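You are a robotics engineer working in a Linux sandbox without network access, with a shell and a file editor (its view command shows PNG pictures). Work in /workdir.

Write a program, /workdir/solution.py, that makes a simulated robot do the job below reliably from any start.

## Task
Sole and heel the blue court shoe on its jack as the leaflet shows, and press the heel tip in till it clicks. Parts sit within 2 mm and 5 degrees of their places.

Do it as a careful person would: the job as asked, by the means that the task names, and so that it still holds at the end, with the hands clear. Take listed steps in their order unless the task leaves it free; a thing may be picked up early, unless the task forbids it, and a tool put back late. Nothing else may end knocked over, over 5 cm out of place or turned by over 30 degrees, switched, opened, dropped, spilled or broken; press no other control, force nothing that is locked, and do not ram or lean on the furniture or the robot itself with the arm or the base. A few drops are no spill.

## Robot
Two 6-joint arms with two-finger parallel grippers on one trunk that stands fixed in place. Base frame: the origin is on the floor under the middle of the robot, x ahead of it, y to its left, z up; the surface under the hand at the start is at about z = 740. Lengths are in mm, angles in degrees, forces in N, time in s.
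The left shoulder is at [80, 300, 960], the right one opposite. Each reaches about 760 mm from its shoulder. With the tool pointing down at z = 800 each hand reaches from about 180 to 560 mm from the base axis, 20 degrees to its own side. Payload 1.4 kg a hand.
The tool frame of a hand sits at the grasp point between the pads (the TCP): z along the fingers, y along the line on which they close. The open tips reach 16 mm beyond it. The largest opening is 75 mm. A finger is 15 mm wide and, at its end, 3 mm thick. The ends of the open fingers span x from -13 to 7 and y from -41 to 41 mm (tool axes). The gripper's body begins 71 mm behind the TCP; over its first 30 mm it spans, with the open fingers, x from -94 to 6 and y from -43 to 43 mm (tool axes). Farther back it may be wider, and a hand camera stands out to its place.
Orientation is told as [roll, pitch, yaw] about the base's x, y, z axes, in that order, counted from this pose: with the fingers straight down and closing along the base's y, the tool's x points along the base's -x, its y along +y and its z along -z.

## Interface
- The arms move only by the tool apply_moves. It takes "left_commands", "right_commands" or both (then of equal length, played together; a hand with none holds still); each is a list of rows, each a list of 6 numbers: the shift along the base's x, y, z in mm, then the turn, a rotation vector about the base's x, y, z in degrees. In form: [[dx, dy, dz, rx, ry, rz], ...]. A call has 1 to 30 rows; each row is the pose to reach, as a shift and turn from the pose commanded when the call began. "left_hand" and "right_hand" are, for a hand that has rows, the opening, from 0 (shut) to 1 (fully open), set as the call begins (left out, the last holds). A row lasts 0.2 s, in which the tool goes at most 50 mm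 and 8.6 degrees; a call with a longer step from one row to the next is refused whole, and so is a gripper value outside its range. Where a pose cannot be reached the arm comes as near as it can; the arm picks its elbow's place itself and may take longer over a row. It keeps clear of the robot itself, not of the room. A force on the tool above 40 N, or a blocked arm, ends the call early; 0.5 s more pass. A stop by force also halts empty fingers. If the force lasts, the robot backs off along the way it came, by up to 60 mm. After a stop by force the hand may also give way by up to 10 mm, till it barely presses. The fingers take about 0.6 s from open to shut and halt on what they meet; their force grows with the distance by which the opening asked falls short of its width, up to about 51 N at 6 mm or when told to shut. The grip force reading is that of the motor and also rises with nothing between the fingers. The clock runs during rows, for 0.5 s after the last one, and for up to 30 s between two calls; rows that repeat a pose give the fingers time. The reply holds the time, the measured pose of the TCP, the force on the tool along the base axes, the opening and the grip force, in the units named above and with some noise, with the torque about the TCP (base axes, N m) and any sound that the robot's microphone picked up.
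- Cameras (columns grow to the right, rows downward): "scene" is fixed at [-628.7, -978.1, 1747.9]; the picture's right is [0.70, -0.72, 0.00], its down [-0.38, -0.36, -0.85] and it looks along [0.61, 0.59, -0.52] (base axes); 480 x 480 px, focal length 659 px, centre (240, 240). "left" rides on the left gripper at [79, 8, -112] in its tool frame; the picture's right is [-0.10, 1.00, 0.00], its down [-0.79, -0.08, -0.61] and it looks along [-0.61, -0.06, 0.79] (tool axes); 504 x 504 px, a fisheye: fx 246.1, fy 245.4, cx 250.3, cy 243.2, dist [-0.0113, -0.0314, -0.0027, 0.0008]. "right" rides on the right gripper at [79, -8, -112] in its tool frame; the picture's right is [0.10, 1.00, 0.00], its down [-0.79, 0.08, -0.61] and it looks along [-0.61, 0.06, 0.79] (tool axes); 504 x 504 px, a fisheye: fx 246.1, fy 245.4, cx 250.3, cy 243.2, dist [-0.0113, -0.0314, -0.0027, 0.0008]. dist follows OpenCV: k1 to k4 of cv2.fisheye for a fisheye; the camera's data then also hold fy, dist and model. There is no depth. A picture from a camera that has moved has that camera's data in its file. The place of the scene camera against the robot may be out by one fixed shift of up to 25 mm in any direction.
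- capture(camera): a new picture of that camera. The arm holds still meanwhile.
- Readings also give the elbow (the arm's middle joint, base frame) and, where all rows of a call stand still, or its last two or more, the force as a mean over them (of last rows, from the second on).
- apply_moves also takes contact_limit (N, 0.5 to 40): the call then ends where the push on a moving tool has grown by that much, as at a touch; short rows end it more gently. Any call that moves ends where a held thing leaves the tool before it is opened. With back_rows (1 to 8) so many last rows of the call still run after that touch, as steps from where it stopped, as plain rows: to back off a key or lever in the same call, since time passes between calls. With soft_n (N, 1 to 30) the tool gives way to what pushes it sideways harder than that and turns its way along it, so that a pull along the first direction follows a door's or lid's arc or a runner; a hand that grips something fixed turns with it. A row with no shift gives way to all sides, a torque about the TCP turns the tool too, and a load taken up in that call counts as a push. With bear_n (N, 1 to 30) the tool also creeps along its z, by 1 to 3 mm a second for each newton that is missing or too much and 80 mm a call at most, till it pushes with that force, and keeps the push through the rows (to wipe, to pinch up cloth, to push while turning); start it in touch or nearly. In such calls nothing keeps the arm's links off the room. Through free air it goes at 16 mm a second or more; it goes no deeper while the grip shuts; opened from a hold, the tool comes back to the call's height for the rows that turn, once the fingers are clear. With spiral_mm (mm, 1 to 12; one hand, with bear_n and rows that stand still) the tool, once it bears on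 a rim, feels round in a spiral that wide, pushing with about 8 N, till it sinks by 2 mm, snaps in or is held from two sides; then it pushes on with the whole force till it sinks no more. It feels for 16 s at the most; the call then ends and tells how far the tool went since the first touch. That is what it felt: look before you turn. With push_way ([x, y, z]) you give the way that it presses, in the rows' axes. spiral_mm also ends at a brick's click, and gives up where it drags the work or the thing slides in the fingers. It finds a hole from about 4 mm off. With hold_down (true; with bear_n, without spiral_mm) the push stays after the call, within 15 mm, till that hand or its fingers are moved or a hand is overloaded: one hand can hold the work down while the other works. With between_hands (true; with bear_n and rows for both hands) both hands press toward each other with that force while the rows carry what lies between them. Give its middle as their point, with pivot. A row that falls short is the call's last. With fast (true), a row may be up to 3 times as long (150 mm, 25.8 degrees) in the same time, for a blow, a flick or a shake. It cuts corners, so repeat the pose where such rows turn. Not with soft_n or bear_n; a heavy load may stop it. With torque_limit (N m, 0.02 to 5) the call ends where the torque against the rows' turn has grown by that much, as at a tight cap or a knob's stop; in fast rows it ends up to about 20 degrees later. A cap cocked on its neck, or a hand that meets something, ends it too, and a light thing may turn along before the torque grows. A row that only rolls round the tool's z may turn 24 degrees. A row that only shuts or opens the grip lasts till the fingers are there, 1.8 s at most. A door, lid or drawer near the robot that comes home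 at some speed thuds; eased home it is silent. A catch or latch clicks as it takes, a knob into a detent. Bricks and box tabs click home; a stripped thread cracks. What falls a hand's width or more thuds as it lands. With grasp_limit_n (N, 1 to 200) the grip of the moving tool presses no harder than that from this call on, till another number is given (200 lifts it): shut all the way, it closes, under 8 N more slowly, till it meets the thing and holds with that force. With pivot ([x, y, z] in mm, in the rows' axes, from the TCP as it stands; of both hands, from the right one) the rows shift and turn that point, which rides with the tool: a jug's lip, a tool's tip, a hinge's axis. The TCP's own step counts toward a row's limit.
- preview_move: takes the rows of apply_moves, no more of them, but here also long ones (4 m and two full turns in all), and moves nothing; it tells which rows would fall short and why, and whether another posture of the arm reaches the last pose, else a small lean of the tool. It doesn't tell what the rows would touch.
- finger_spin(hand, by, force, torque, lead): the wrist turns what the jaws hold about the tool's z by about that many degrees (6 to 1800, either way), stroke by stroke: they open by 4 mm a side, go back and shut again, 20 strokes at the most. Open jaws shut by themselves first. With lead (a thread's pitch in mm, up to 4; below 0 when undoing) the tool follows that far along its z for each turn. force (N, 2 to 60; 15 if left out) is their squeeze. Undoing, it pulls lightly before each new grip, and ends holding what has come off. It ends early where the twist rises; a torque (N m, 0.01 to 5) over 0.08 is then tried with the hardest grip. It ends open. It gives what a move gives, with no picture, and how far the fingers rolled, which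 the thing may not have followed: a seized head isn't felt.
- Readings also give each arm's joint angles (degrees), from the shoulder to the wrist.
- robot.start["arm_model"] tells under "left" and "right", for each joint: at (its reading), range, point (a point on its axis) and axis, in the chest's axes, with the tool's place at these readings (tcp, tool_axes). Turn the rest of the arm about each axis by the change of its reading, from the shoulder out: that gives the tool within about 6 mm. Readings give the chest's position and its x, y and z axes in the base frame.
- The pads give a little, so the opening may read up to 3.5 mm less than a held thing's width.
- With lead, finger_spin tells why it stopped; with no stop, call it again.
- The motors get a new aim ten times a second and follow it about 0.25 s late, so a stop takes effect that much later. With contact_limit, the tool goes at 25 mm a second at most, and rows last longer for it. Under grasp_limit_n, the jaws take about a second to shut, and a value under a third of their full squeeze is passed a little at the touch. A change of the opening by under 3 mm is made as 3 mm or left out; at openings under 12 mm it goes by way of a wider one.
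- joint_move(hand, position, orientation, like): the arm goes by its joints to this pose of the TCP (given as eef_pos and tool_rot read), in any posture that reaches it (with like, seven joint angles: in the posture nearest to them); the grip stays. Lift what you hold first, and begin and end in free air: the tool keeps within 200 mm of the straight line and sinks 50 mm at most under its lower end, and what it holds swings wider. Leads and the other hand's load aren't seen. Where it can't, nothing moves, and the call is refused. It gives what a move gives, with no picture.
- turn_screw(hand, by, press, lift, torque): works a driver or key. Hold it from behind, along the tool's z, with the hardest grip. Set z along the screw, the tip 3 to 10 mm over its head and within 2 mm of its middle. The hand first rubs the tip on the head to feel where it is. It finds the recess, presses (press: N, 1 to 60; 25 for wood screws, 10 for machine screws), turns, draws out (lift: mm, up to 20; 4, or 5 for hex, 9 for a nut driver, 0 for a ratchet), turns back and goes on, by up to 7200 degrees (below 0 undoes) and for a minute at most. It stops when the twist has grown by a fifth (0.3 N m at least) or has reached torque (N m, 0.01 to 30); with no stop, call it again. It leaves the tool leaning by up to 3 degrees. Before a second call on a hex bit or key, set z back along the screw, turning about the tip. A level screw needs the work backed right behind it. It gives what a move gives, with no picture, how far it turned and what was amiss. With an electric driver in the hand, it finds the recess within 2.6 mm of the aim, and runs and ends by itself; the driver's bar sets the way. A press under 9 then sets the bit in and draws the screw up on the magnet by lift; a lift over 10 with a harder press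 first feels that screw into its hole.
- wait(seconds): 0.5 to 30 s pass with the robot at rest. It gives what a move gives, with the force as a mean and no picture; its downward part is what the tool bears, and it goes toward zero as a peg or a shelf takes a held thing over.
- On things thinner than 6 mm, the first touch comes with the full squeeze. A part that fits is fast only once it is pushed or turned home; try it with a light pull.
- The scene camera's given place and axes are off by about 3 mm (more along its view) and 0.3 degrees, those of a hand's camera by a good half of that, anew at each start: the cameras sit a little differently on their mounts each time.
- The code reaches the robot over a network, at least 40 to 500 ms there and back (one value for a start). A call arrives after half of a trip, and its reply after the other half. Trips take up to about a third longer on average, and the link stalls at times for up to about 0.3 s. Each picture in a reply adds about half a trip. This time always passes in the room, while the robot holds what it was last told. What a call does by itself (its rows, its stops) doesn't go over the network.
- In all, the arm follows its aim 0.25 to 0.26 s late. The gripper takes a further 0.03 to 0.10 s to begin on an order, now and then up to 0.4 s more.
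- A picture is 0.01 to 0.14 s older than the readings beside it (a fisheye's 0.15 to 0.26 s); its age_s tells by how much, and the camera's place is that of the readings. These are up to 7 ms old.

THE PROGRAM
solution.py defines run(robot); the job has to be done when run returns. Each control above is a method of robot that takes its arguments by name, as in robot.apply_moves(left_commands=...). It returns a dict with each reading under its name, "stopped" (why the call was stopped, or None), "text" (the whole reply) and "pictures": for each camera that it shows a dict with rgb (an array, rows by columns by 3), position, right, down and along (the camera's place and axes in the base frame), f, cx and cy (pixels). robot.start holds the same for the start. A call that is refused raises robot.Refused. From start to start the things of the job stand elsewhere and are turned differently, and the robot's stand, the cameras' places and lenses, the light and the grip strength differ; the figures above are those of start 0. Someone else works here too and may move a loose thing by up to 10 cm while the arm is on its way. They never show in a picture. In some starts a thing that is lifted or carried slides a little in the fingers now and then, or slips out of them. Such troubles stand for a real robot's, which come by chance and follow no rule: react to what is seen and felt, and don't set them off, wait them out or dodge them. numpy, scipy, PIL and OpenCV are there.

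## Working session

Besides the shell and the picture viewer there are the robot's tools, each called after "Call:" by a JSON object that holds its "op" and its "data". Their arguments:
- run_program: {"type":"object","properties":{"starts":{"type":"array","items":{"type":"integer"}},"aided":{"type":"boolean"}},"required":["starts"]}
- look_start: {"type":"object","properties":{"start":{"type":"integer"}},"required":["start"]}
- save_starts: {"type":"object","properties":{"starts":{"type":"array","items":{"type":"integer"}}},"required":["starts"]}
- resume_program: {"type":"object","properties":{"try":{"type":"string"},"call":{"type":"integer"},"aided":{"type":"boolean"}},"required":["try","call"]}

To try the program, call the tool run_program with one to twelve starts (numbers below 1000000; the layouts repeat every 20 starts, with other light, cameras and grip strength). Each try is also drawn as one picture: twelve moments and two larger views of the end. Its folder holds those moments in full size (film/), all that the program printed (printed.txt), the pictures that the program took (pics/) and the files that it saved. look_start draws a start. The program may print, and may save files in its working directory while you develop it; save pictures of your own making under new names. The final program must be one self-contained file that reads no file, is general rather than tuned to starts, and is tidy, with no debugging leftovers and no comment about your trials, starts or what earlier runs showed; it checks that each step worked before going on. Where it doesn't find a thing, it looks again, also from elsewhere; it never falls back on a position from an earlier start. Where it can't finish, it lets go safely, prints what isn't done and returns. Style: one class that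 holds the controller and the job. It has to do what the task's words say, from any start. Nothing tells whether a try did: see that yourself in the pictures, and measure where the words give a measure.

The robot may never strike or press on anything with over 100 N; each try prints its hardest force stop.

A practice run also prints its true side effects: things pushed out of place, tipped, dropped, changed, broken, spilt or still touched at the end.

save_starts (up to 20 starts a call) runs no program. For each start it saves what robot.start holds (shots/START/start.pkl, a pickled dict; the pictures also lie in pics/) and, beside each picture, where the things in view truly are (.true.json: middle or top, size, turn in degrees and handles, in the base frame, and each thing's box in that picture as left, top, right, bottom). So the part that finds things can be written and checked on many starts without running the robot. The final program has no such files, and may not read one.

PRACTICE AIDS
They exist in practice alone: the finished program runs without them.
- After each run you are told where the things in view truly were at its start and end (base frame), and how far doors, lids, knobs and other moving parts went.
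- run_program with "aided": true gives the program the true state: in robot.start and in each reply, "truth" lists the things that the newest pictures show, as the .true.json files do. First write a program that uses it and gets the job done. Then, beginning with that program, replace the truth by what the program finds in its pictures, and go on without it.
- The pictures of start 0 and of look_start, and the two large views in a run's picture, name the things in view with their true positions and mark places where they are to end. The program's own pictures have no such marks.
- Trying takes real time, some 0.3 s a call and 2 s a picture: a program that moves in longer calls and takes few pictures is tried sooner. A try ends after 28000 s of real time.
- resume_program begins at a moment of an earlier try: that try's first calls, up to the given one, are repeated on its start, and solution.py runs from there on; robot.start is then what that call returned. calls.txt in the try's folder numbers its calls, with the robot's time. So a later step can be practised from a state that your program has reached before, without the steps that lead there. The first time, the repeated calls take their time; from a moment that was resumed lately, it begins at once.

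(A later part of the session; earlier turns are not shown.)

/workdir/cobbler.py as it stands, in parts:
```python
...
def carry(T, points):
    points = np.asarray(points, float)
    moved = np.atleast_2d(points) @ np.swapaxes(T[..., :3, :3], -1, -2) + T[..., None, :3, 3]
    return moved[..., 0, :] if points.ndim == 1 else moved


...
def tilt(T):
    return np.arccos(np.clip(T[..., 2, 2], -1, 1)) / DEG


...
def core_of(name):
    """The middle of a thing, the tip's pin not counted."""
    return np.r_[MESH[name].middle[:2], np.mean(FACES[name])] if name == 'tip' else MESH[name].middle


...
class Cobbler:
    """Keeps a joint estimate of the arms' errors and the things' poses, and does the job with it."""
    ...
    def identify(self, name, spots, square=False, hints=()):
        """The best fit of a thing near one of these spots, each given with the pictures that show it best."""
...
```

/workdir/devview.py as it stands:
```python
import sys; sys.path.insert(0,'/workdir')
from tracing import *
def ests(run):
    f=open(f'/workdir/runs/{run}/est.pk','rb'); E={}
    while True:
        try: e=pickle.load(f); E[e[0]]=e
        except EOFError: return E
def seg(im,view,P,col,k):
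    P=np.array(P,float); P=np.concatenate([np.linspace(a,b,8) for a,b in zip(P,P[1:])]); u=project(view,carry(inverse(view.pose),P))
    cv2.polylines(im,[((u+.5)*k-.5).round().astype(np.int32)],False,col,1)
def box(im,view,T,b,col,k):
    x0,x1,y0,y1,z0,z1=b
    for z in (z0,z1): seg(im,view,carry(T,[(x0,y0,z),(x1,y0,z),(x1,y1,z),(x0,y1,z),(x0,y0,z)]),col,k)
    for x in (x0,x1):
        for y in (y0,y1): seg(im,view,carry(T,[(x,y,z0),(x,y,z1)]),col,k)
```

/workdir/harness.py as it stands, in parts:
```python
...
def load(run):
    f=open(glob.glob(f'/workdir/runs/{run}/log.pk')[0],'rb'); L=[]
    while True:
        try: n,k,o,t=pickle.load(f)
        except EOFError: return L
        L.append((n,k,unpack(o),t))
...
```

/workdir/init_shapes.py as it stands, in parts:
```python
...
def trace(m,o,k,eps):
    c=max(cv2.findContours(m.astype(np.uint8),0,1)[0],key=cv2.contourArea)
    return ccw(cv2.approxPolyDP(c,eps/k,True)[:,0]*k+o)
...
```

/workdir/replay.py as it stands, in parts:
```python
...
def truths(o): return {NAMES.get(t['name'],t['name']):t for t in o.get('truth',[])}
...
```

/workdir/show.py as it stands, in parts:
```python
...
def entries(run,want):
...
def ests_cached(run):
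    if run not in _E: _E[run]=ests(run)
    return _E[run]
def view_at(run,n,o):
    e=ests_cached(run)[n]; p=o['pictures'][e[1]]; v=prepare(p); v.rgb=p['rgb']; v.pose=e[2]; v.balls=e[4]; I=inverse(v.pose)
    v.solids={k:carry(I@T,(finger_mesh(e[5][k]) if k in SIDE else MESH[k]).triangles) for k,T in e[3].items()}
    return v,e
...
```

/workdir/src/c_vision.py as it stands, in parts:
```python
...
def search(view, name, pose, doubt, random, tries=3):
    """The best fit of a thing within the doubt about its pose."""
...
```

View /workdir/v/a.png

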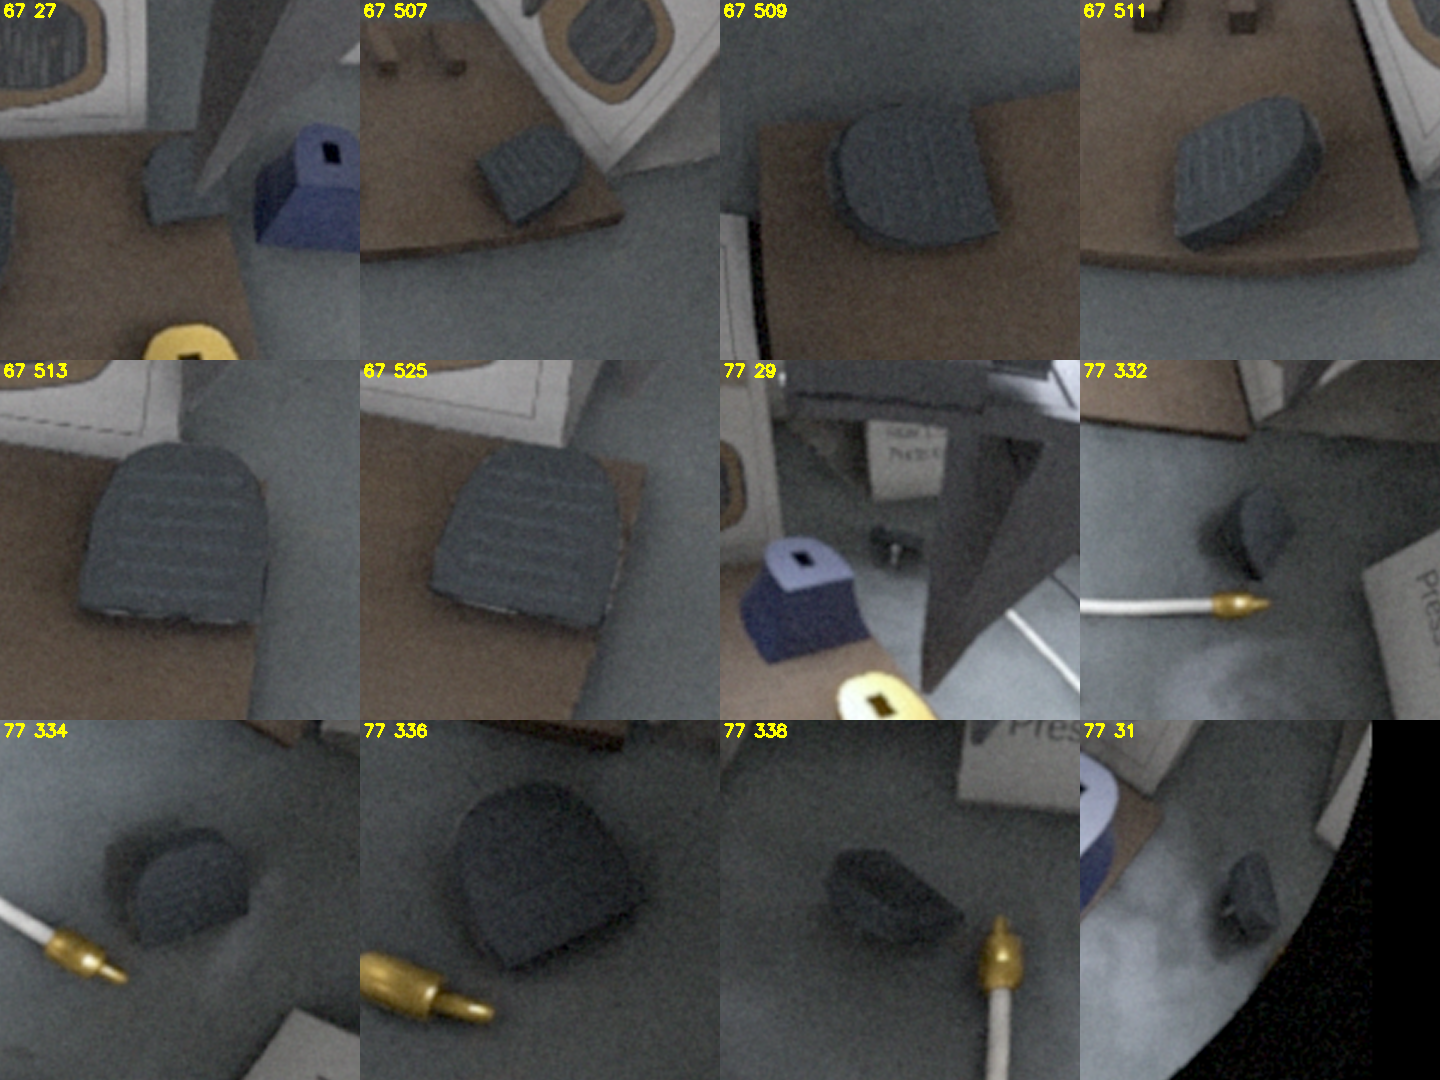

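```bash
cd /workdir && sed -n '209,285p' src/c_vision.py; cat > mkconf.py <<'E'
"""dev only: collect the confirm events of runs -> v/conf.pk"""
import sys,re; sys.path.insert(0,'/workdir')
from show import *
def loadstate(run,n):
    c=Cobbler.__new__(Cobbler); c.__dict__.update(pickle.load(open(f'/workdir/runs/{run}/state{n}.pk','rb'))); return c
def events(run):
    L=open(f'/workdir/runs/{run}/trace.txt').read().split('\n'); out=[]; kind=None; looks=[]
    for l in L:
        w=l.split()
        if len(w)<2: continue
        if w[1] in('CONFIRM','FIND_IN_HAND'): kind=w[1]; looks=[]
        elif w[1]=='FIND': kind='DETECT'; looks=[]
        elif w[1]=='look': looks.append(int(w[0]))
        elif w[1]=='identify' and kind and w[3]!='None':
            m=re.search(r'score (\S+)/\d+ at \[([^]]*)\]',l); out.append((kind,w[2],looks[-3:],float(m.group(1)),np.array(m.group(2).split(),float))); kind='DETECT'; looks=[]
        elif w[1]=='ADVANCE': kind=None
    return out
if __name__=='__main__':
    R=[]
    for run in sys.argv[2:]:
        E=[e for e in events(run) if e[0]=='CONFIRM' and e[2]]
        seen=[]; keep=[]
        for e in E:
            if sum(e[1]==s[1] and np.linalg.norm(e[4]-s[4])<8 for s in seen)<3: keep.append(e)
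            seen.append(e)
        if not keep: continue
        O=entries(run,[n for e in keep for n in e[2]]); states=sorted(int(x[5:-3]) for x in os.listdir(f'/workdir/runs/{run}') if x.startswith('state'))
        for kind,name,looks,score,spot in keep:
            c=loadstate(run,max(s for s in states if s<=looks[0])); old=c.poses.pop(name,None); c.holder_of={}
            V=[view_at(run,n,O[n])[0] for n in looks[::-1]]
            fit=c.identify(name,[(spot,V)],hints=[old] if old is not None and np.linalg.norm(carry(old,core_of(name))-spot)<15 else [])
            t=[truths(O[n]).get(name) for n in looks]; t=[x for x in t if x]
            good=bool(t) and np.linalg.norm((np.array(t[0]['centre'])-carry(fit.pose,MESH[name].middle))[:2])<20
            R.append(dict(run=run,name=name,looks=looks,good=good,pose=fit.pose,score=fit.score,tilt=t[0].get('tilt') if t else None,views=[(O[n]['pictures'][ests_cached(run)[n][1]],v.pose,v.balls,v.solids) for n,v in zip(looks[::-1],V)]))
            print(run,name,looks,good,'%.2f was %.2f'%(fit.score,score),'t%.0f/%s'%(tilt(fit.pose),R[-1]['tilt']),flush=True)
    pickle.dump(R,open(f'/workdir/v/conf{sys.argv[1]}.pk','wb'))
E
python3 mkconf.py a $(ls runs | grep 018_) > /tmp/ca.txt 2>&1 & python3 mkconf.py b $(ls runs | grep 019_) > /tmp/cb.txt 2>&1; wait; cat /tmp/ca.txt /tmp/cb.txt | awk '{print $2, $6}' | sort | uniq -c; tail -3 /tmp/cb.txt
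```

```text
def blobs(views, name, grid, free):
    """Points of a level grid (3 mm apart) where a patch of the thing's tint and size shows, the clearest first."""
    size, scores, count = np.ptp(MESH[name].points[:, 1]) / 3, [], .5
    for view in views:
        points = carry(inverse(view.pose), grid)
        pixels = project(view, points)
        shown = free & in_picture(view, pixels)
        shown[shown] = ~covered(view, points[shown], name)
        tone = sample(view.tones[0] @ np.float32(TINT[name]), pixels)
        inner, outer = (cv2.GaussianBlur(tone * shown, (0, 0), s) / (cv2.GaussianBlur(shown * 1., (0, 0), s) + 1e-3)
                        for s in (size / 4, size / 1.5))
        scores.append((inner - outer) * shown)
        count = count + shown
    score = sum(scores) / count
    peaks = (score > .03) & (score >= cv2.dilate(score, np.ones((int(size) | 1,) * 2)))
    order = np.argsort(-score[peaks])[:4]
    sharpness = [s[peaks].clip(0, .3) / np.linalg.norm(grid[peaks] - v.pose[:3, 3], axis=1) ** 2 for s, v in zip(scores, views)]
    return [(grid[peaks][k], [views[j] for j in np.argsort([-s[k] for s in sharpness])]) for k in order]


def silhouette(views, name, poses, width):
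    """How well a thing's outline stands out in several pictures, over a width in mm, for each of many poses."""
    body, sums = MESH[name], np.zeros((2, len(poses)))
    i = np.flatnonzero((body.kind != PLAIN) & (body.weight > .5))
    i = i[::len(i) // 75 + 1]
    for view in views:
        T = inverse(view.pose) @ poses
        eye = inverse(T)[:, :3, 3]
        first, second = (eye @ n[i].T > (n[i] * body.points[i]).sum(1) for n in body.normals)
        k, j = np.nonzero((first != second) | (first & (body.kind[i] == MARK)))
        ray = eye[k] - body.points[i[j]]
        out = np.cross(body.along[i[j]], unit(ray))
        weight = np.linalg.norm(out, axis=1)
        out *= (width * np.sign((out * body.outward[i[j]]).sum(1)) / (weight + 1e-6))[:, None]
        pixels = project(view, np.einsum('kab,skb->ska', T[k, :3, :3], np.array([-ray - out, out - ray])))
        weight *= in_picture(view, pixels[0])
        u, v = np.moveaxis(pixels.clip(0, len(view.tones[0]) - 1) + .5, -1, 0).astype(int)
        inner, outer = blurred(view, width * view.focal[0] / np.linalg.norm(T[0, :3, 3]))[v, u]
        sums += [np.bincount(k, w, len(poses)) for w in (weight * standing_out(name, inner - outer), weight)]
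    return sums[0] / (sums[1] + 4 * len(views))


def trial_turns(name, square, random, count=4000):
    """Turns that a thing may have: about square to the robot, or else any in which it can lie or lean."""
    if square:
        return turn(Z, random.normal(size=count // 2) * 10)
    shaken = random.normal(size=(count, 3)) * np.where(np.arange(count) % 2, 4, 90 if name in ('heel', 'tip') else 12)[:, None]
    return (turn(Z, random.uniform(0, 360, count)) @ turn(Y, random.choice(STANCES[name], count))
            @ frame(axes=Rotation.from_rotvec(shaken * DEG).as_matrix()))


def look_alikes(name):
    """Turns of a part about its own middle that leave its outline much the same."""
    centre = frame(core_of(name))
    turns = [turn(Z, a) @ turn(X, b) for b in (0, 180)[:len(STANCES[name])] for a in range(0, 360, 90 if name in PARTS[4:] else 180)]
    return centre @ np.array(turns[1:]) @ inverse(centre)


def anneal(views, name, spot, poses, random):
    """Breed poses of a thing round this spot, from these turns, till they match the pictures. Gives the distinct best."""
    size, middle = np.ptp(MESH[name].points, axis=0), MESH[name].middle
    poses = frame(spot + random.normal(size=(len(poses), 3)) * [3, 3, 5]) @ poses
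    poses = poses @ frame(random.normal(size=(len(poses), 3)) * size * [.13, .13, 0])
    for width in size[0] ** .5 * np.array([.85, .7, .55, .42, .32, .24, .18, .14]):
        score = silhouette(views, name, poses @ frame(-middle), width)
        order = np.argsort(-score)[:400]
        turns = poses[order, :3, :3].reshape(-1, 9)
        rank = np.tril(turns @ turns.T > 1 + 2 * np.cos(30 * DEG), -1).sum(1)
        best = order[np.argsort(.006 * rank - score[order])[:60]]
        found = [(score[k], poses[k] @ frame(-middle)) for k in order[rank == 0]]
        steps = random.normal(size=(12, len(best), 6)) * (width * .3 + .4) * np.linspace(0, 1.5, 12)[:, None, None] ** .5
        poses = (poses[best] @ frame(steps[..., :3], Rotation.from_rotvec(steps[..., 3:].reshape(-1, 3) * 2.5 / size[0])
                                     .as_matrix().reshape(12, -1, 3, 3))).reshape(-1, 4, 4)
    return found
     12 heel True
      1 plate False
      4 plate True
      1 shank False
      5 shank True
      2 sole True
     21 tip False
     33 tip True
      3 tread True
019_start77 tip [494, 496, 498] False 0.33 was 0.29 t52/34
019_start77 tip [513, 515, 517] False 0.37 was 0.35 t48/34
019_start79 tip [291, 293, 295] True 0.87 was 0.87 t34/34
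```

```bash
cd /workdir; ls; wc -l src/*; ls runs | tail -30
```

```text
__pycache__
ba2.py
build.py
cam.py
cobbler.py
core.py
dev.py
devmoves.py
devplan.py
devstate.py
devview.py
ds13.py
ds17.py
exp_press.py
explore_lib.py
fake.py
fingerfit.py
harness.py
init_shapes.py
k17.py
kfit.py
kin.py
mkconf.py
model0.pkl
model1.pkl
mont.py
offfit.py
old_class.py
pics
reest.py
refit.py
replay.py
runs
sfm.py
shapes.py
shots
show.py
solution.py
src
start0
sub.py
tables.py
tr.sh
tracing.py
v
wrapper.py
      0 src/__pycache__
    143 src/a_geometry.py
     69 src/b_a_tables.py
    136 src/b_b_shapes.py
    284 src/c_vision.py
     78 src/d_a_space.py
     50 src/d_b_grips.py
    239 src/e_a_state.py
    227 src/e_b_motion.py
    124 src/e_c_find.py
    106 src/e_d_plan.py
    276 src/e_e_job.py
   1732 total
014_start2
015_start0
015_start17
015_start4
016_start4
017_start4
018_start41
018_start42
018_start43
018_start44
018_start45
018_start48
018_start49
018_start51
018_start54
018_start55
018_start56
018_start58
019_start61
019_start62
019_start66
019_start67
019_start69
019_start70
019_start71
019_start72
019_start73
019_start76
019_start77
019_start79wc: src/__pycache__: Is a directory
```

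```bash
cd /workdir; cat src/a_geometry.py src/c_vision.py
```

```text
from contextlib import suppress
from functools import partial
from itertools import product
from types import SimpleNamespace as Record

import cv2
import numpy as np
from scipy.spatial.transform import Rotation

DEG = np.pi / 180
X, Y, Z = np.eye(3)


# ---------------------------------------------------------------- rigid poses (4 x 4, also in stacks)

def unit(v):
    return v / (np.linalg.norm(v, axis=-1, keepdims=True) + 1e-12)


def skew(v):
    return np.cross(np.eye(3), np.asarray(v, float)[..., None, :])


def frame(position=(0, 0, 0), axes=np.eye(3)):
    position, axes = np.asarray(position, float), np.asarray(axes, float)
    T = np.zeros(np.broadcast_shapes(position.shape[:-1], axes.shape[:-2]) + (4, 4))
    T[..., :3, :3], T[..., :3, 3], T[..., 3, 3] = axes, position, 1
    return T


def turn(axis, degrees):
    a, K = np.asarray(degrees, float)[..., None, None] * DEG, skew(axis)
    return frame(axes=np.eye(3) + np.sin(a) * K + (1 - np.cos(a)) * K @ K)


def inverse(T):
    R = np.swapaxes(T[..., :3, :3], -1, -2)
    return frame(-(R @ T[..., :3, 3:])[..., 0], R)


def carry(T, points):
    points = np.asarray(points, float)
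    moved = np.atleast_2d(points) @ np.swapaxes(T[..., :3, :3], -1, -2) + T[..., None, :3, 3]
    return moved[..., 0, :] if points.ndim == 1 else moved


def screw(twist):
    """The pose that a twist (shift, then rotation vector) leads to."""
    K, a = skew(twist[3:]), np.linalg.norm(twist[3:]) + 1e-9
    b, c = .5 * np.sinc(a / 2 / np.pi) ** 2, 1 / 6 - a * a / 120
    return frame((np.eye(3) + b * K + c * K @ K) @ twist[:3], np.eye(3) + np.sinc(a / np.pi) * K + b * K @ K)


def adjoint(T):
    R = T[:3, :3]
    return np.block([[R, skew(T[:3, 3]) @ R], [np.zeros((3, 3)), R]])


def rotation_vector(T):
    return Rotation.from_matrix(T[..., :3, :3]).as_rotvec() / DEG


def twist_of(T):
    return np.r_[T[:3, 3], rotation_vector(T) * DEG]


def tilt(T):
    return np.arccos(np.clip(T[..., 2, 2], -1, 1)) / DEG


def heading(T):
    return np.arctan2(T[..., 1, 0] - T[..., 0, 1], T[..., 0, 0] + T[..., 1, 1]) / DEG


def spread(shift, degrees):
    return np.r_[np.broadcast_to(shift, 3), np.broadcast_to(degrees, 3) * DEG]


# ---------------------------------------------------------------- the arms

SIDE = {'left': 1, 'right': -1}
OTHER = {'left': 'right', 'right': 'left'}
DOWN = turn(Y, 180)
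LINKS = np.array([20, 264, 252.24, 74])
ELBOW_BEND = 13.76 * DEG
FLANGE = np.array([44, 0, 166.3])
JOINT_LOW = np.array([-100, -60, 30, -85, -82, -114]) * DEG
JOINT_HIGH = np.array([100, 112, 163, 86, 82, 114]) * DEG
JOINT_SPARE = np.array([9, 5, 11, 1.5, 5, 3.5]) * DEG  # how far a move may go beyond these limits of a plan


def arm_chain(hand, q):
    """Tool pose, a point on each joint's axis and the axes, for joint angles q."""
    q1, q2, q3, q4, q5, q6 = np.moveaxis(q, -1, 0)
    swing = turn(Z, q1 / DEG)
    out, across = swing[..., :3, 0], swing[..., :3, 1]
    points = [np.array([60, 300 * SIDE[hand], 960]) + 0 * out]
    for length, a in zip(LINKS, (np.pi / 2 + 0 * q1, q2, q2 + q3 - ELBOW_BEND, q2 + q3 + q4)):
        points.append(points[-1] + length * (np.sin(a)[..., None] * out + np.cos(a)[..., None] * Z))
    wrist = swing @ turn(Y, (q2 + q3 + q4) / DEG - 180)
    T = wrist @ turn(X, -q5 / DEG) @ turn(Z, -q6 / DEG) @ DOWN
    T[..., :3, 3] = points[-1] + T[..., :3, :3] @ FLANGE
    axes = [Z + 0 * out, across, across, across, -wrist[..., :3, 0], T[..., :3, 2]]
    return T, np.stack(points + points[-1:], -2), np.stack(axes, -2)


def arm_joints(hand, T):
    """Joint angles for tool poses; a pose out of reach gets a nearly straight elbow."""
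    w = T[..., :3, 3] - T[..., :3, :3] @ FLANGE - [60, 300 * SIDE[hand], 960]
    q1 = np.arctan2(w[..., 1], w[..., 0])
    M = turn(Z, -q1 / DEG) @ T @ DOWN
    pitch = np.arctan2(M[..., 0, 2], M[..., 2, 2]) + np.pi
    r = np.hypot(w[..., 0], w[..., 1]) - LINKS[0] - LINKS[3] * np.sin(pitch)
    z = w[..., 2] - LINKS[3] * np.cos(pitch)
    a, b = LINKS[1:3]
    bend = np.arccos(np.clip((r * r + z * z - a * a - b * b) / (2 * a * b), -1, .995))
    q2 = np.arctan2(r, z) - np.arctan2(b * np.sin(bend), a + b * np.cos(bend))
    q3 = bend + ELBOW_BEND
    q5, q6 = np.arcsin(np.clip(M[..., 1, 2], -1, 1)), np.arctan2(-M[..., 1, 0], M[..., 1, 1])
    return np.stack([q1, q2, q3, pitch - q2 - q3, q5, q6], -1)


def joint_room(q):
    return np.minimum(q - JOINT_LOW, JOINT_HIGH - q).min(-1) / DEG


def joint_twists(points, axes):
    return np.c_[np.cross(points, axes), axes].T


def gravity_torques(T, points, axes):
    masses = ((points[1:3].mean(0), 1.4, 1), (points[2:4].mean(0), 1, 2), (points[4], .5, 3),
              (carry(T, [-44, 0, -110]), 1, 5))
    return sum((np.cross(c - points, -9.81e-3 * m * Z) * axes).sum(1) * (np.arange(6) <= k) for c, m, k in masses)


def read_joints(hand, reply):
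    """Joint angles that agree best with both the joint and the position readings."""
    s = -SIDE[hand]
    q = (np.delete(reply[hand + '_joint angles'], 2) - [0, 0, 0, 0, 90, 0]) * [s, 1, 1, 1, s, s] * DEG
    T, points, axes = arm_chain(hand, q)
    J = np.cross(axes, T[:3, 3] - points).T
    return q + J.T @ np.linalg.solve(J @ J.T + 5000 * np.eye(3), reply[hand + '_eef_pos'] - T[:3, 3])


# ---------------------------------------------------------------- fitting shapes to pictures

TINT = {  # weights of log red, green and blue under which a thing stands out from the bench
    'shoe': (.7, .3, -.3), 'shank': (.2, .4, .4), 'cork': (1, .2, -.4), 'sole': (1, .2, -.4), 'tread': (-2, 0, 1.6),
    'heel': (-.8, -.8, 1.5), 'plate': (.8, .6, -.8), 'tip': (-.9, -.3, .2), 'holder': (.4, .4, .2)}
STANCES = {  # pitch angles at which a part can lie
    'shank': (0, -22, 165), 'cork': (0, 180), 'sole': (0, -12, 166), 'tread': (0, 180), 'heel': (0, 180, -105),
    'plate': (0,), 'tip': (0, -34, 180)}


def prepare(picture):
    rgb = picture['rgb'].astype(np.float32)
    mixed = cv2.GaussianBlur(rgb @ np.float32([(.35, .5, .15), (.7, -.6, -.1), (-.25, -.45, .7)]).T, (0, 0), .7)
    return Record(focal=np.array([picture['f'], picture['fy']]), centre=np.array([picture['cx'], picture['cy']]) + .5,
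                  bend=np.r_[np.flip(picture['dist']), 1], tones={0: np.log(rgb + 20)}, pose=None, solids={}, balls=None,
                  burnt=cv2.erode(np.float32(rgb.min(2) > 243), np.ones((5, 5))),
                  slopes=[cv2.Scharr(mixed, -1, *way, scale=1 / 32) for way in ((1, 0), (0, 1))])


def project(view, points):
    r = np.hypot(points[..., 0], points[..., 1]) + 1e-9
    angle = np.arctan2(r, points[..., 2])
    radius = angle * np.polyval(view.bend, np.minimum(angle, 1.3) ** 2)
    return points[..., :2] * (radius / r)[..., None] * view.focal + view.centre


def sample(image, pixels):
    u = pixels.astype(np.float32)
    return cv2.remap(image, u[..., 0], u[..., 1], cv2.INTER_LINEAR, borderMode=cv2.BORDER_REPLICATE)


def in_picture(view, pixels):
    """Which pixels lie in the lens's circle and are not covered by the gripper's body."""
    u, v = np.moveaxis(pixels - view.centre, -1, 0)
    return (np.hypot(u, v) < 236) & ((v < 52) | (np.abs(u) > 175))


def behind(points, triangles, slack=1.2):
    """Which points (camera frame) lie behind one of the triangles."""
    a, b, c = triangles.astype(np.float32).swapaxes(0, 1)
    volume = (np.cross(a, b) * c).sum(1)
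    u, v, w = (points.astype(np.float32) @ (np.cross(p, q) * np.sign(volume)[:, None]).T for p, q in ((a, b), (b, c), (c, a)))
    nearer = (1 - slack / np.linalg.norm(points, axis=1)).astype(np.float32)[:, None]
    return ((u > 0) & (v > 0) & (w > 0) & ((u + v + w) * nearer > np.abs(volume))).any(1)


def covered(view, points, name=None):
    """Which points (camera frame) are hidden by the other things or by the other arm."""
    ray, far = unit(points), np.linalg.norm(points, axis=1)
    if not len(points):
        return far > 0
    along = np.minimum(ray @ view.balls[:, :3].T, far[:, None])
    hidden = (((ray[:, None] * along[..., None] - view.balls[:, :3]) ** 2).sum(2) < view.balls[:, 3] ** 2).any(1)
    for other, triangles in view.solids.items():
        corners = unit(triangles.reshape(-1, 3))
        middle = unit(corners.mean(0))
        near = ~hidden & (ray @ middle > (corners @ middle).min())
        if other != name and near.any():
            hidden[near] = behind(points[near], triangles)
    return hidden


def outline(view, name, shape_, pose):
    """The edge points of a thing that a picture should show: pixels, outward normals, weights and slopes by the twist."""
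    T = inverse(view.pose) @ pose
    R, points = T[:3, :3], carry(T, shape_.points)
    facing = (shape_.normals * (inverse(T)[:3, 3] - shape_.points)).sum(2) > 0
    border = facing[0] != facing[1]
    i = np.flatnonzero((border | (shape_.sharp & facing.all(0))) & (points[:, 2] > 20))
    i = i[in_picture(view, project(view, points[i]))]
    i = i[~behind(points[i], carry(T, shape_.triangles))]
    exposed = ~covered(view, points[i], name)
    i, share = i[exposed], exposed.sum() / max(1, len(i))
    pixels = project(view, points[i])
    slope = np.stack([project(view, points[i] + .01 * axis) - pixels for axis in R.T], 2) / .01
    along, outward = ((slope @ way[i, :, None])[..., 0] for way in (shape_.along, shape_.outward))
    normals = unit(along)[:, ::-1] * [1, -1]
    normals *= np.where((normals * outward).sum(1) < 0, -1, 1)[:, None]
    clear = border[i] | (shape_.kind[i] == MARK)
    weight = shape_.weight[i] * np.minimum(1, np.linalg.norm(along, axis=1) * shape_.length[i] / 2.2) * np.where(clear, 1, .5)
    return Record(index=i, share=share, pixels=pixels, normals=normals, weight=weight, clear=clear, bold=clear & (shape_.kind[i] != PLAIN),
                  slope=np.concatenate([slope, -slope @ skew(shape_.points[i])], 2))


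def match(view, edge, reach):
    """For each edge point the way to the picture's edge along its normal, how distinct that is and its polarity."""
    n, t = edge.normals, edge.normals[:, ::-1] * [1, -1]
    s = np.arange(-np.ceil(2.5 * reach + 1), np.ceil(2.5 * reach + 1) + .1, .5)
    line = edge.pixels[:, None] + s[:, None] * n[:, None]
    gx, gy = (sum(sample(g, line + k * t[:, None]) for k in (-.8, .8)) / 2 for g in view.slopes)
    across, aside = (gx * way[:, 0, None, None] + gy * way[:, 1, None, None] for way in (n, t))
    strength = np.linalg.norm(across, axis=2)
    before, peak, after = strength[:, :-2], strength[:, 1:-1], strength[:, 2:]
    is_peak = (peak >= before) & (peak > after)
    place = s[1:-1] + is_peak * .25 * (before - after) / np.minimum(before - 2 * peak + after, -1e-6)
    merit = np.maximum(peak - .8 * np.linalg.norm(aside, axis=2)[:, 1:-1], 0) ** 2 * is_peak
    merit = merit / (merit + 4) * np.sqrt(peak / (strength.max(1, keepdims=True) + 1e-6))
    gap, shift = (way @ edge.pixels.T - (way * edge.pixels).sum(1)[:, None] for way in (n, t))
    twin = (np.abs(shift) < 2) & (np.abs(n @ n.T) > .85) & (np.abs(gap) > .35 + .3 * np.abs(shift))
    low, high = np.where(twin & (gap < 0), gap, -99).max(1), np.where(twin & (gap > 0), gap, 99).min(1)
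    if reach < 1.6:
        merit *= (place > low[:, None] / 2) & (place < high[:, None] / 2)
    best = np.arange(len(n)), (merit * np.exp(-.5 * (place / reach) ** 2)).argmax(1)
    return Record(way=place[best], merit=merit[best], alone=np.clip((np.minimum(-low, high) - .5) / 2.5, .1, 1),
                  polarity=np.tanh(across[:, 1:-1, 0][best] / 15))


def evidence(view, name, body, pose, reach):
    """What the edges of one picture within this reach tell about a thing's twist, and how well they fit."""
    edge = outline(view, name, body, pose)
    if len(edge.index) < 8:
        return Record(curvature=np.zeros((6, 6)), pull=np.zeros(6), quality=0, points=0, share=0)
    found = match(view, edge, reach)
    weight = edge.weight * found.merit * found.alone / (1 + (found.way / (.7 * reach)) ** 2) ** 2 / .8 ** 2
    A = np.c_[(edge.normals[:, None] @ edge.slope)[:, 0], found.polarity, edge.clear]
    H, g = A.T @ (A * weight[:, None]), A.T @ (weight * found.way)
    glare = H[:6, 6:] @ np.linalg.inv(H[6:, 6:] + np.diag([1 / .3 ** 2, 1 / .15 ** 2]))
    hits = np.minimum(1, found.merit / .6) * np.exp(-(found.way / 1.2) ** 2)
    counted = edge.weight * edge.clear * (1 - sample(view.burnt, edge.pixels[None])[0])
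    return Record(curvature=H[:6, :6] - glare @ H[6:, :6], pull=g[:6] - glare @ g[6:],
                  quality=counted @ hits / (counted.sum() + 1), points=counted.sum(), share=edge.share)


def refine(views, name, body, pose, doubt, reaches=(2.2, 1.5, 1.1, 1)):
    """The pose that best fits the edges near a guess, with what the pictures tell about it."""
    moved = np.zeros(6)
    for reach in reaches:
        fits = [evidence(view, name, body, pose, reach) for view in views]
        curvature, pull = sum(fit.curvature for fit in fits), sum(fit.pull for fit in fits)
        step = np.linalg.solve(np.eye(6) + doubt @ curvature, doubt @ pull - moved)
        pose, moved = pose @ screw(step), moved + step
    return Record(**{**vars(fits[0]), 'pose': pose, 'curvature': curvature, 'pull': pull - curvature @ step})


def blurred(view, width):
    level = int(width / .75)
    if level not in view.tones:
        view.tones[level] = cv2.GaussianBlur(view.tones[0], (0, 0), level * .4)
    return view.tones[level]


def standing_out(name, step):
    return .6 * np.tanh(step @ np.float32(TINT[name]) / .4) + .4 * np.tanh(np.sqrt((step * step) @ np.float32([1, 1, 1])) / .5)


def contrast(view, name, pose, twists, width):
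    """How well a thing stands out by its tint, for each of many small twists of its pose."""
    edge = outline(view, name, MESH[name], pose)
    i = np.flatnonzero(edge.bold)
    if len(i) < 6:
        return np.zeros(len(twists))
    i = i[::len(i) // 70 + 1]
    points, out = MESH[name].points[edge.index[i]], edge.normals[i] * width
    pixels = project(view, carry(inverse(view.pose) @ pose, points + twists[:, None, :3] - points @ skew(twists[:, 3:])))
    score = standing_out(name, sample(blurred(view, width), pixels - out) - sample(blurred(view, width), pixels + out))
    return score @ edge.weight[i] / (edge.weight[i].sum() + 3)


def blur_of(view, name, pose, doubt):
    """By how many pixels a thing's edges may be off."""
    edge = outline(view, name, MESH[name], pose)
    A = (edge.normals[:, None] @ edge.slope)[:, 0]
    return np.sqrt(((A @ doubt) * A).sum() / max(1, len(A)))


def close_in(view, name, pose, doubt, random):
    """Narrow a vague pose down by trying many poses, till its edges are within reach."""
    for _ in range(6):
        blur = blur_of(view, name, pose, doubt)
        if blur < 1.5:
            break
        draws = random.normal(size=(1000, 6))
        twists = draws @ np.linalg.cholesky(doubt + np.diag(spread(.01, .01) ** 2)).T
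        score = contrast(view, name, pose, twists, np.clip(blur / 1.8, 1.5, 9)) - .004 * (draws ** 2).sum(1)
        best = twists[np.argsort(-score)[:25]]
        pose, doubt = pose @ screw(best[:8].mean(0)), np.cov(best.T) + .08 * doubt
    return pose


def search(view, name, pose, doubt, random, tries=3):
    """The best fit of a thing within the doubt about its pose."""
    fits = [refine([view], name, MESH[name], pose, doubt)]
    if blur_of(view, name, pose, doubt) > 1.2:
        while len(fits) <= tries and not any(fit.quality > .82 for fit in fits):
            start = close_in(view, name, pose, doubt, random)
            fits.append(refine([view], name, MESH[name], start, doubt, (3, 2.2, 1.5, 1.1, 1)))
    return max(fits, key=lambda fit: fit.quality * fit.points / (fit.points + 5))


def doubt_about(name, pose, shift, degrees):
    """Covariance of a thing's twist, from the spread of its middle and its turn along the axes that pose is given in."""
    A = adjoint(frame(MESH[name].middle, pose[:3, :3].T))
    return A @ np.diag(spread(shift, degrees) ** 2) @ A.T


def weigh(views, name, pose):
    """Follow one guess through several pictures: the pose that they agree on, and how well it fits them."""
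    size, slack = size_of(name), doubt_about(name, pose, 1, .4)
    doubt = doubt_about(name, pose, 3, 300 / size + 1)
    joint = refine(views, name, MESH[name], pose, doubt, (5, 4, 3, 3, 2.2, 2.2, 1.5))
    doubt = np.linalg.inv(np.linalg.inv(doubt) + joint.curvature / 4) + slack
    fits = [refine([view], name, MESH[name], joint.pose, doubt, (2, 1.2, 1)) for view in views]
    points = np.array([fit.points for fit in fits])
    scores = np.array([min(1, fit.share + .2) * (.7 * fit.quality + .3 * contrast(view, name, fit.pose, np.zeros((1, 6)), 2)[0])
                       for fit, view in zip(fits, views)])
    return Record(pose=joint.pose, doubt=doubt, score=points @ scores / (points.sum() + 4), points=points.sum(), views=views)


def blobs(views, name, grid, free):
    """Points of a level grid (3 mm apart) where a patch of the thing's tint and size shows, the clearest first."""
    size, scores, count = np.ptp(MESH[name].points[:, 1]) / 3, [], .5
    for view in views:
        points = carry(inverse(view.pose), grid)
        pixels = project(view, points)
        shown = free & in_picture(view, pixels)
        shown[shown] = ~covered(view, points[shown], name)
        tone = sample(view.tones[0] @ np.float32(TINT[name]), pixels)
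        inner, outer = (cv2.GaussianBlur(tone * shown, (0, 0), s) / (cv2.GaussianBlur(shown * 1., (0, 0), s) + 1e-3)
                        for s in (size / 4, size / 1.5))
        scores.append((inner - outer) * shown)
        count = count + shown
    score = sum(scores) / count
    peaks = (score > .03) & (score >= cv2.dilate(score, np.ones((int(size) | 1,) * 2)))
    order = np.argsort(-score[peaks])[:4]
    sharpness = [s[peaks].clip(0, .3) / np.linalg.norm(grid[peaks] - v.pose[:3, 3], axis=1) ** 2 for s, v in zip(scores, views)]
    return [(grid[peaks][k], [views[j] for j in np.argsort([-s[k] for s in sharpness])]) for k in order]


def silhouette(views, name, poses, width):
    """How well a thing's outline stands out in several pictures, over a width in mm, for each of many poses."""
    body, sums = MESH[name], np.zeros((2, len(poses)))
    i = np.flatnonzero((body.kind != PLAIN) & (body.weight > .5))
    i = i[::len(i) // 75 + 1]
    for view in views:
        T = inverse(view.pose) @ poses
        eye = inverse(T)[:, :3, 3]
        first, second = (eye @ n[i].T > (n[i] * body.points[i]).sum(1) for n in body.normals)
        k, j = np.nonzero((first != second) | (first & (body.kind[i] == MARK)))
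        ray = eye[k] - body.points[i[j]]
        out = np.cross(body.along[i[j]], unit(ray))
        weight = np.linalg.norm(out, axis=1)
        out *= (width * np.sign((out * body.outward[i[j]]).sum(1)) / (weight + 1e-6))[:, None]
        pixels = project(view, np.einsum('kab,skb->ska', T[k, :3, :3], np.array([-ray - out, out - ray])))
        weight *= in_picture(view, pixels[0])
        u, v = np.moveaxis(pixels.clip(0, len(view.tones[0]) - 1) + .5, -1, 0).astype(int)
        inner, outer = blurred(view, width * view.focal[0] / np.linalg.norm(T[0, :3, 3]))[v, u]
        sums += [np.bincount(k, w, len(poses)) for w in (weight * standing_out(name, inner - outer), weight)]
    return sums[0] / (sums[1] + 4 * len(views))


def trial_turns(name, square, random, count=4000):
    """Turns that a thing may have: about square to the robot, or else any in which it can lie or lean."""
    if square:
        return turn(Z, random.normal(size=count // 2) * 10)
    shaken = random.normal(size=(count, 3)) * np.where(np.arange(count) % 2, 4, 90 if name in ('heel', 'tip') else 12)[:, None]
    return (turn(Z, random.uniform(0, 360, count)) @ turn(Y, random.choice(STANCES[name], count))
            @ frame(axes=Rotation.from_rotvec(shaken * DEG).as_matrix()))


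def look_alikes(name):
    """Turns of a part about its own middle that leave its outline much the same."""
    centre = frame(core_of(name))
    turns = [turn(Z, a) @ turn(X, b) for b in (0, 180)[:len(STANCES[name])] for a in range(0, 360, 90 if name in PARTS[4:] else 180)]
    return centre @ np.array(turns[1:]) @ inverse(centre)


def anneal(views, name, spot, poses, random):
    """Breed poses of a thing round this spot, from these turns, till they match the pictures. Gives the distinct best."""
    size, middle = np.ptp(MESH[name].points, axis=0), MESH[name].middle
    poses = frame(spot + random.normal(size=(len(poses), 3)) * [3, 3, 5]) @ poses
    poses = poses @ frame(random.normal(size=(len(poses), 3)) * size * [.13, .13, 0])
    for width in size[0] ** .5 * np.array([.85, .7, .55, .42, .32, .24, .18, .14]):
        score = silhouette(views, name, poses @ frame(-middle), width)
        order = np.argsort(-score)[:400]
        turns = poses[order, :3, :3].reshape(-1, 9)
        rank = np.tril(turns @ turns.T > 1 + 2 * np.cos(30 * DEG), -1).sum(1)
        best = order[np.argsort(.006 * rank - score[order])[:60]]
        found = [(score[k], poses[k] @ frame(-middle)) for k in order[rank == 0]]
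        steps = random.normal(size=(12, len(best), 6)) * (width * .3 + .4) * np.linspace(0, 1.5, 12)[:, None, None] ** .5
        poses = (poses[best] @ frame(steps[..., :3], Rotation.from_rotvec(steps[..., 3:].reshape(-1, 3) * 2.5 / size[0])
                                     .as_matrix().reshape(12, -1, 3, 3))).reshape(-1, 4, 4)
    return found
```

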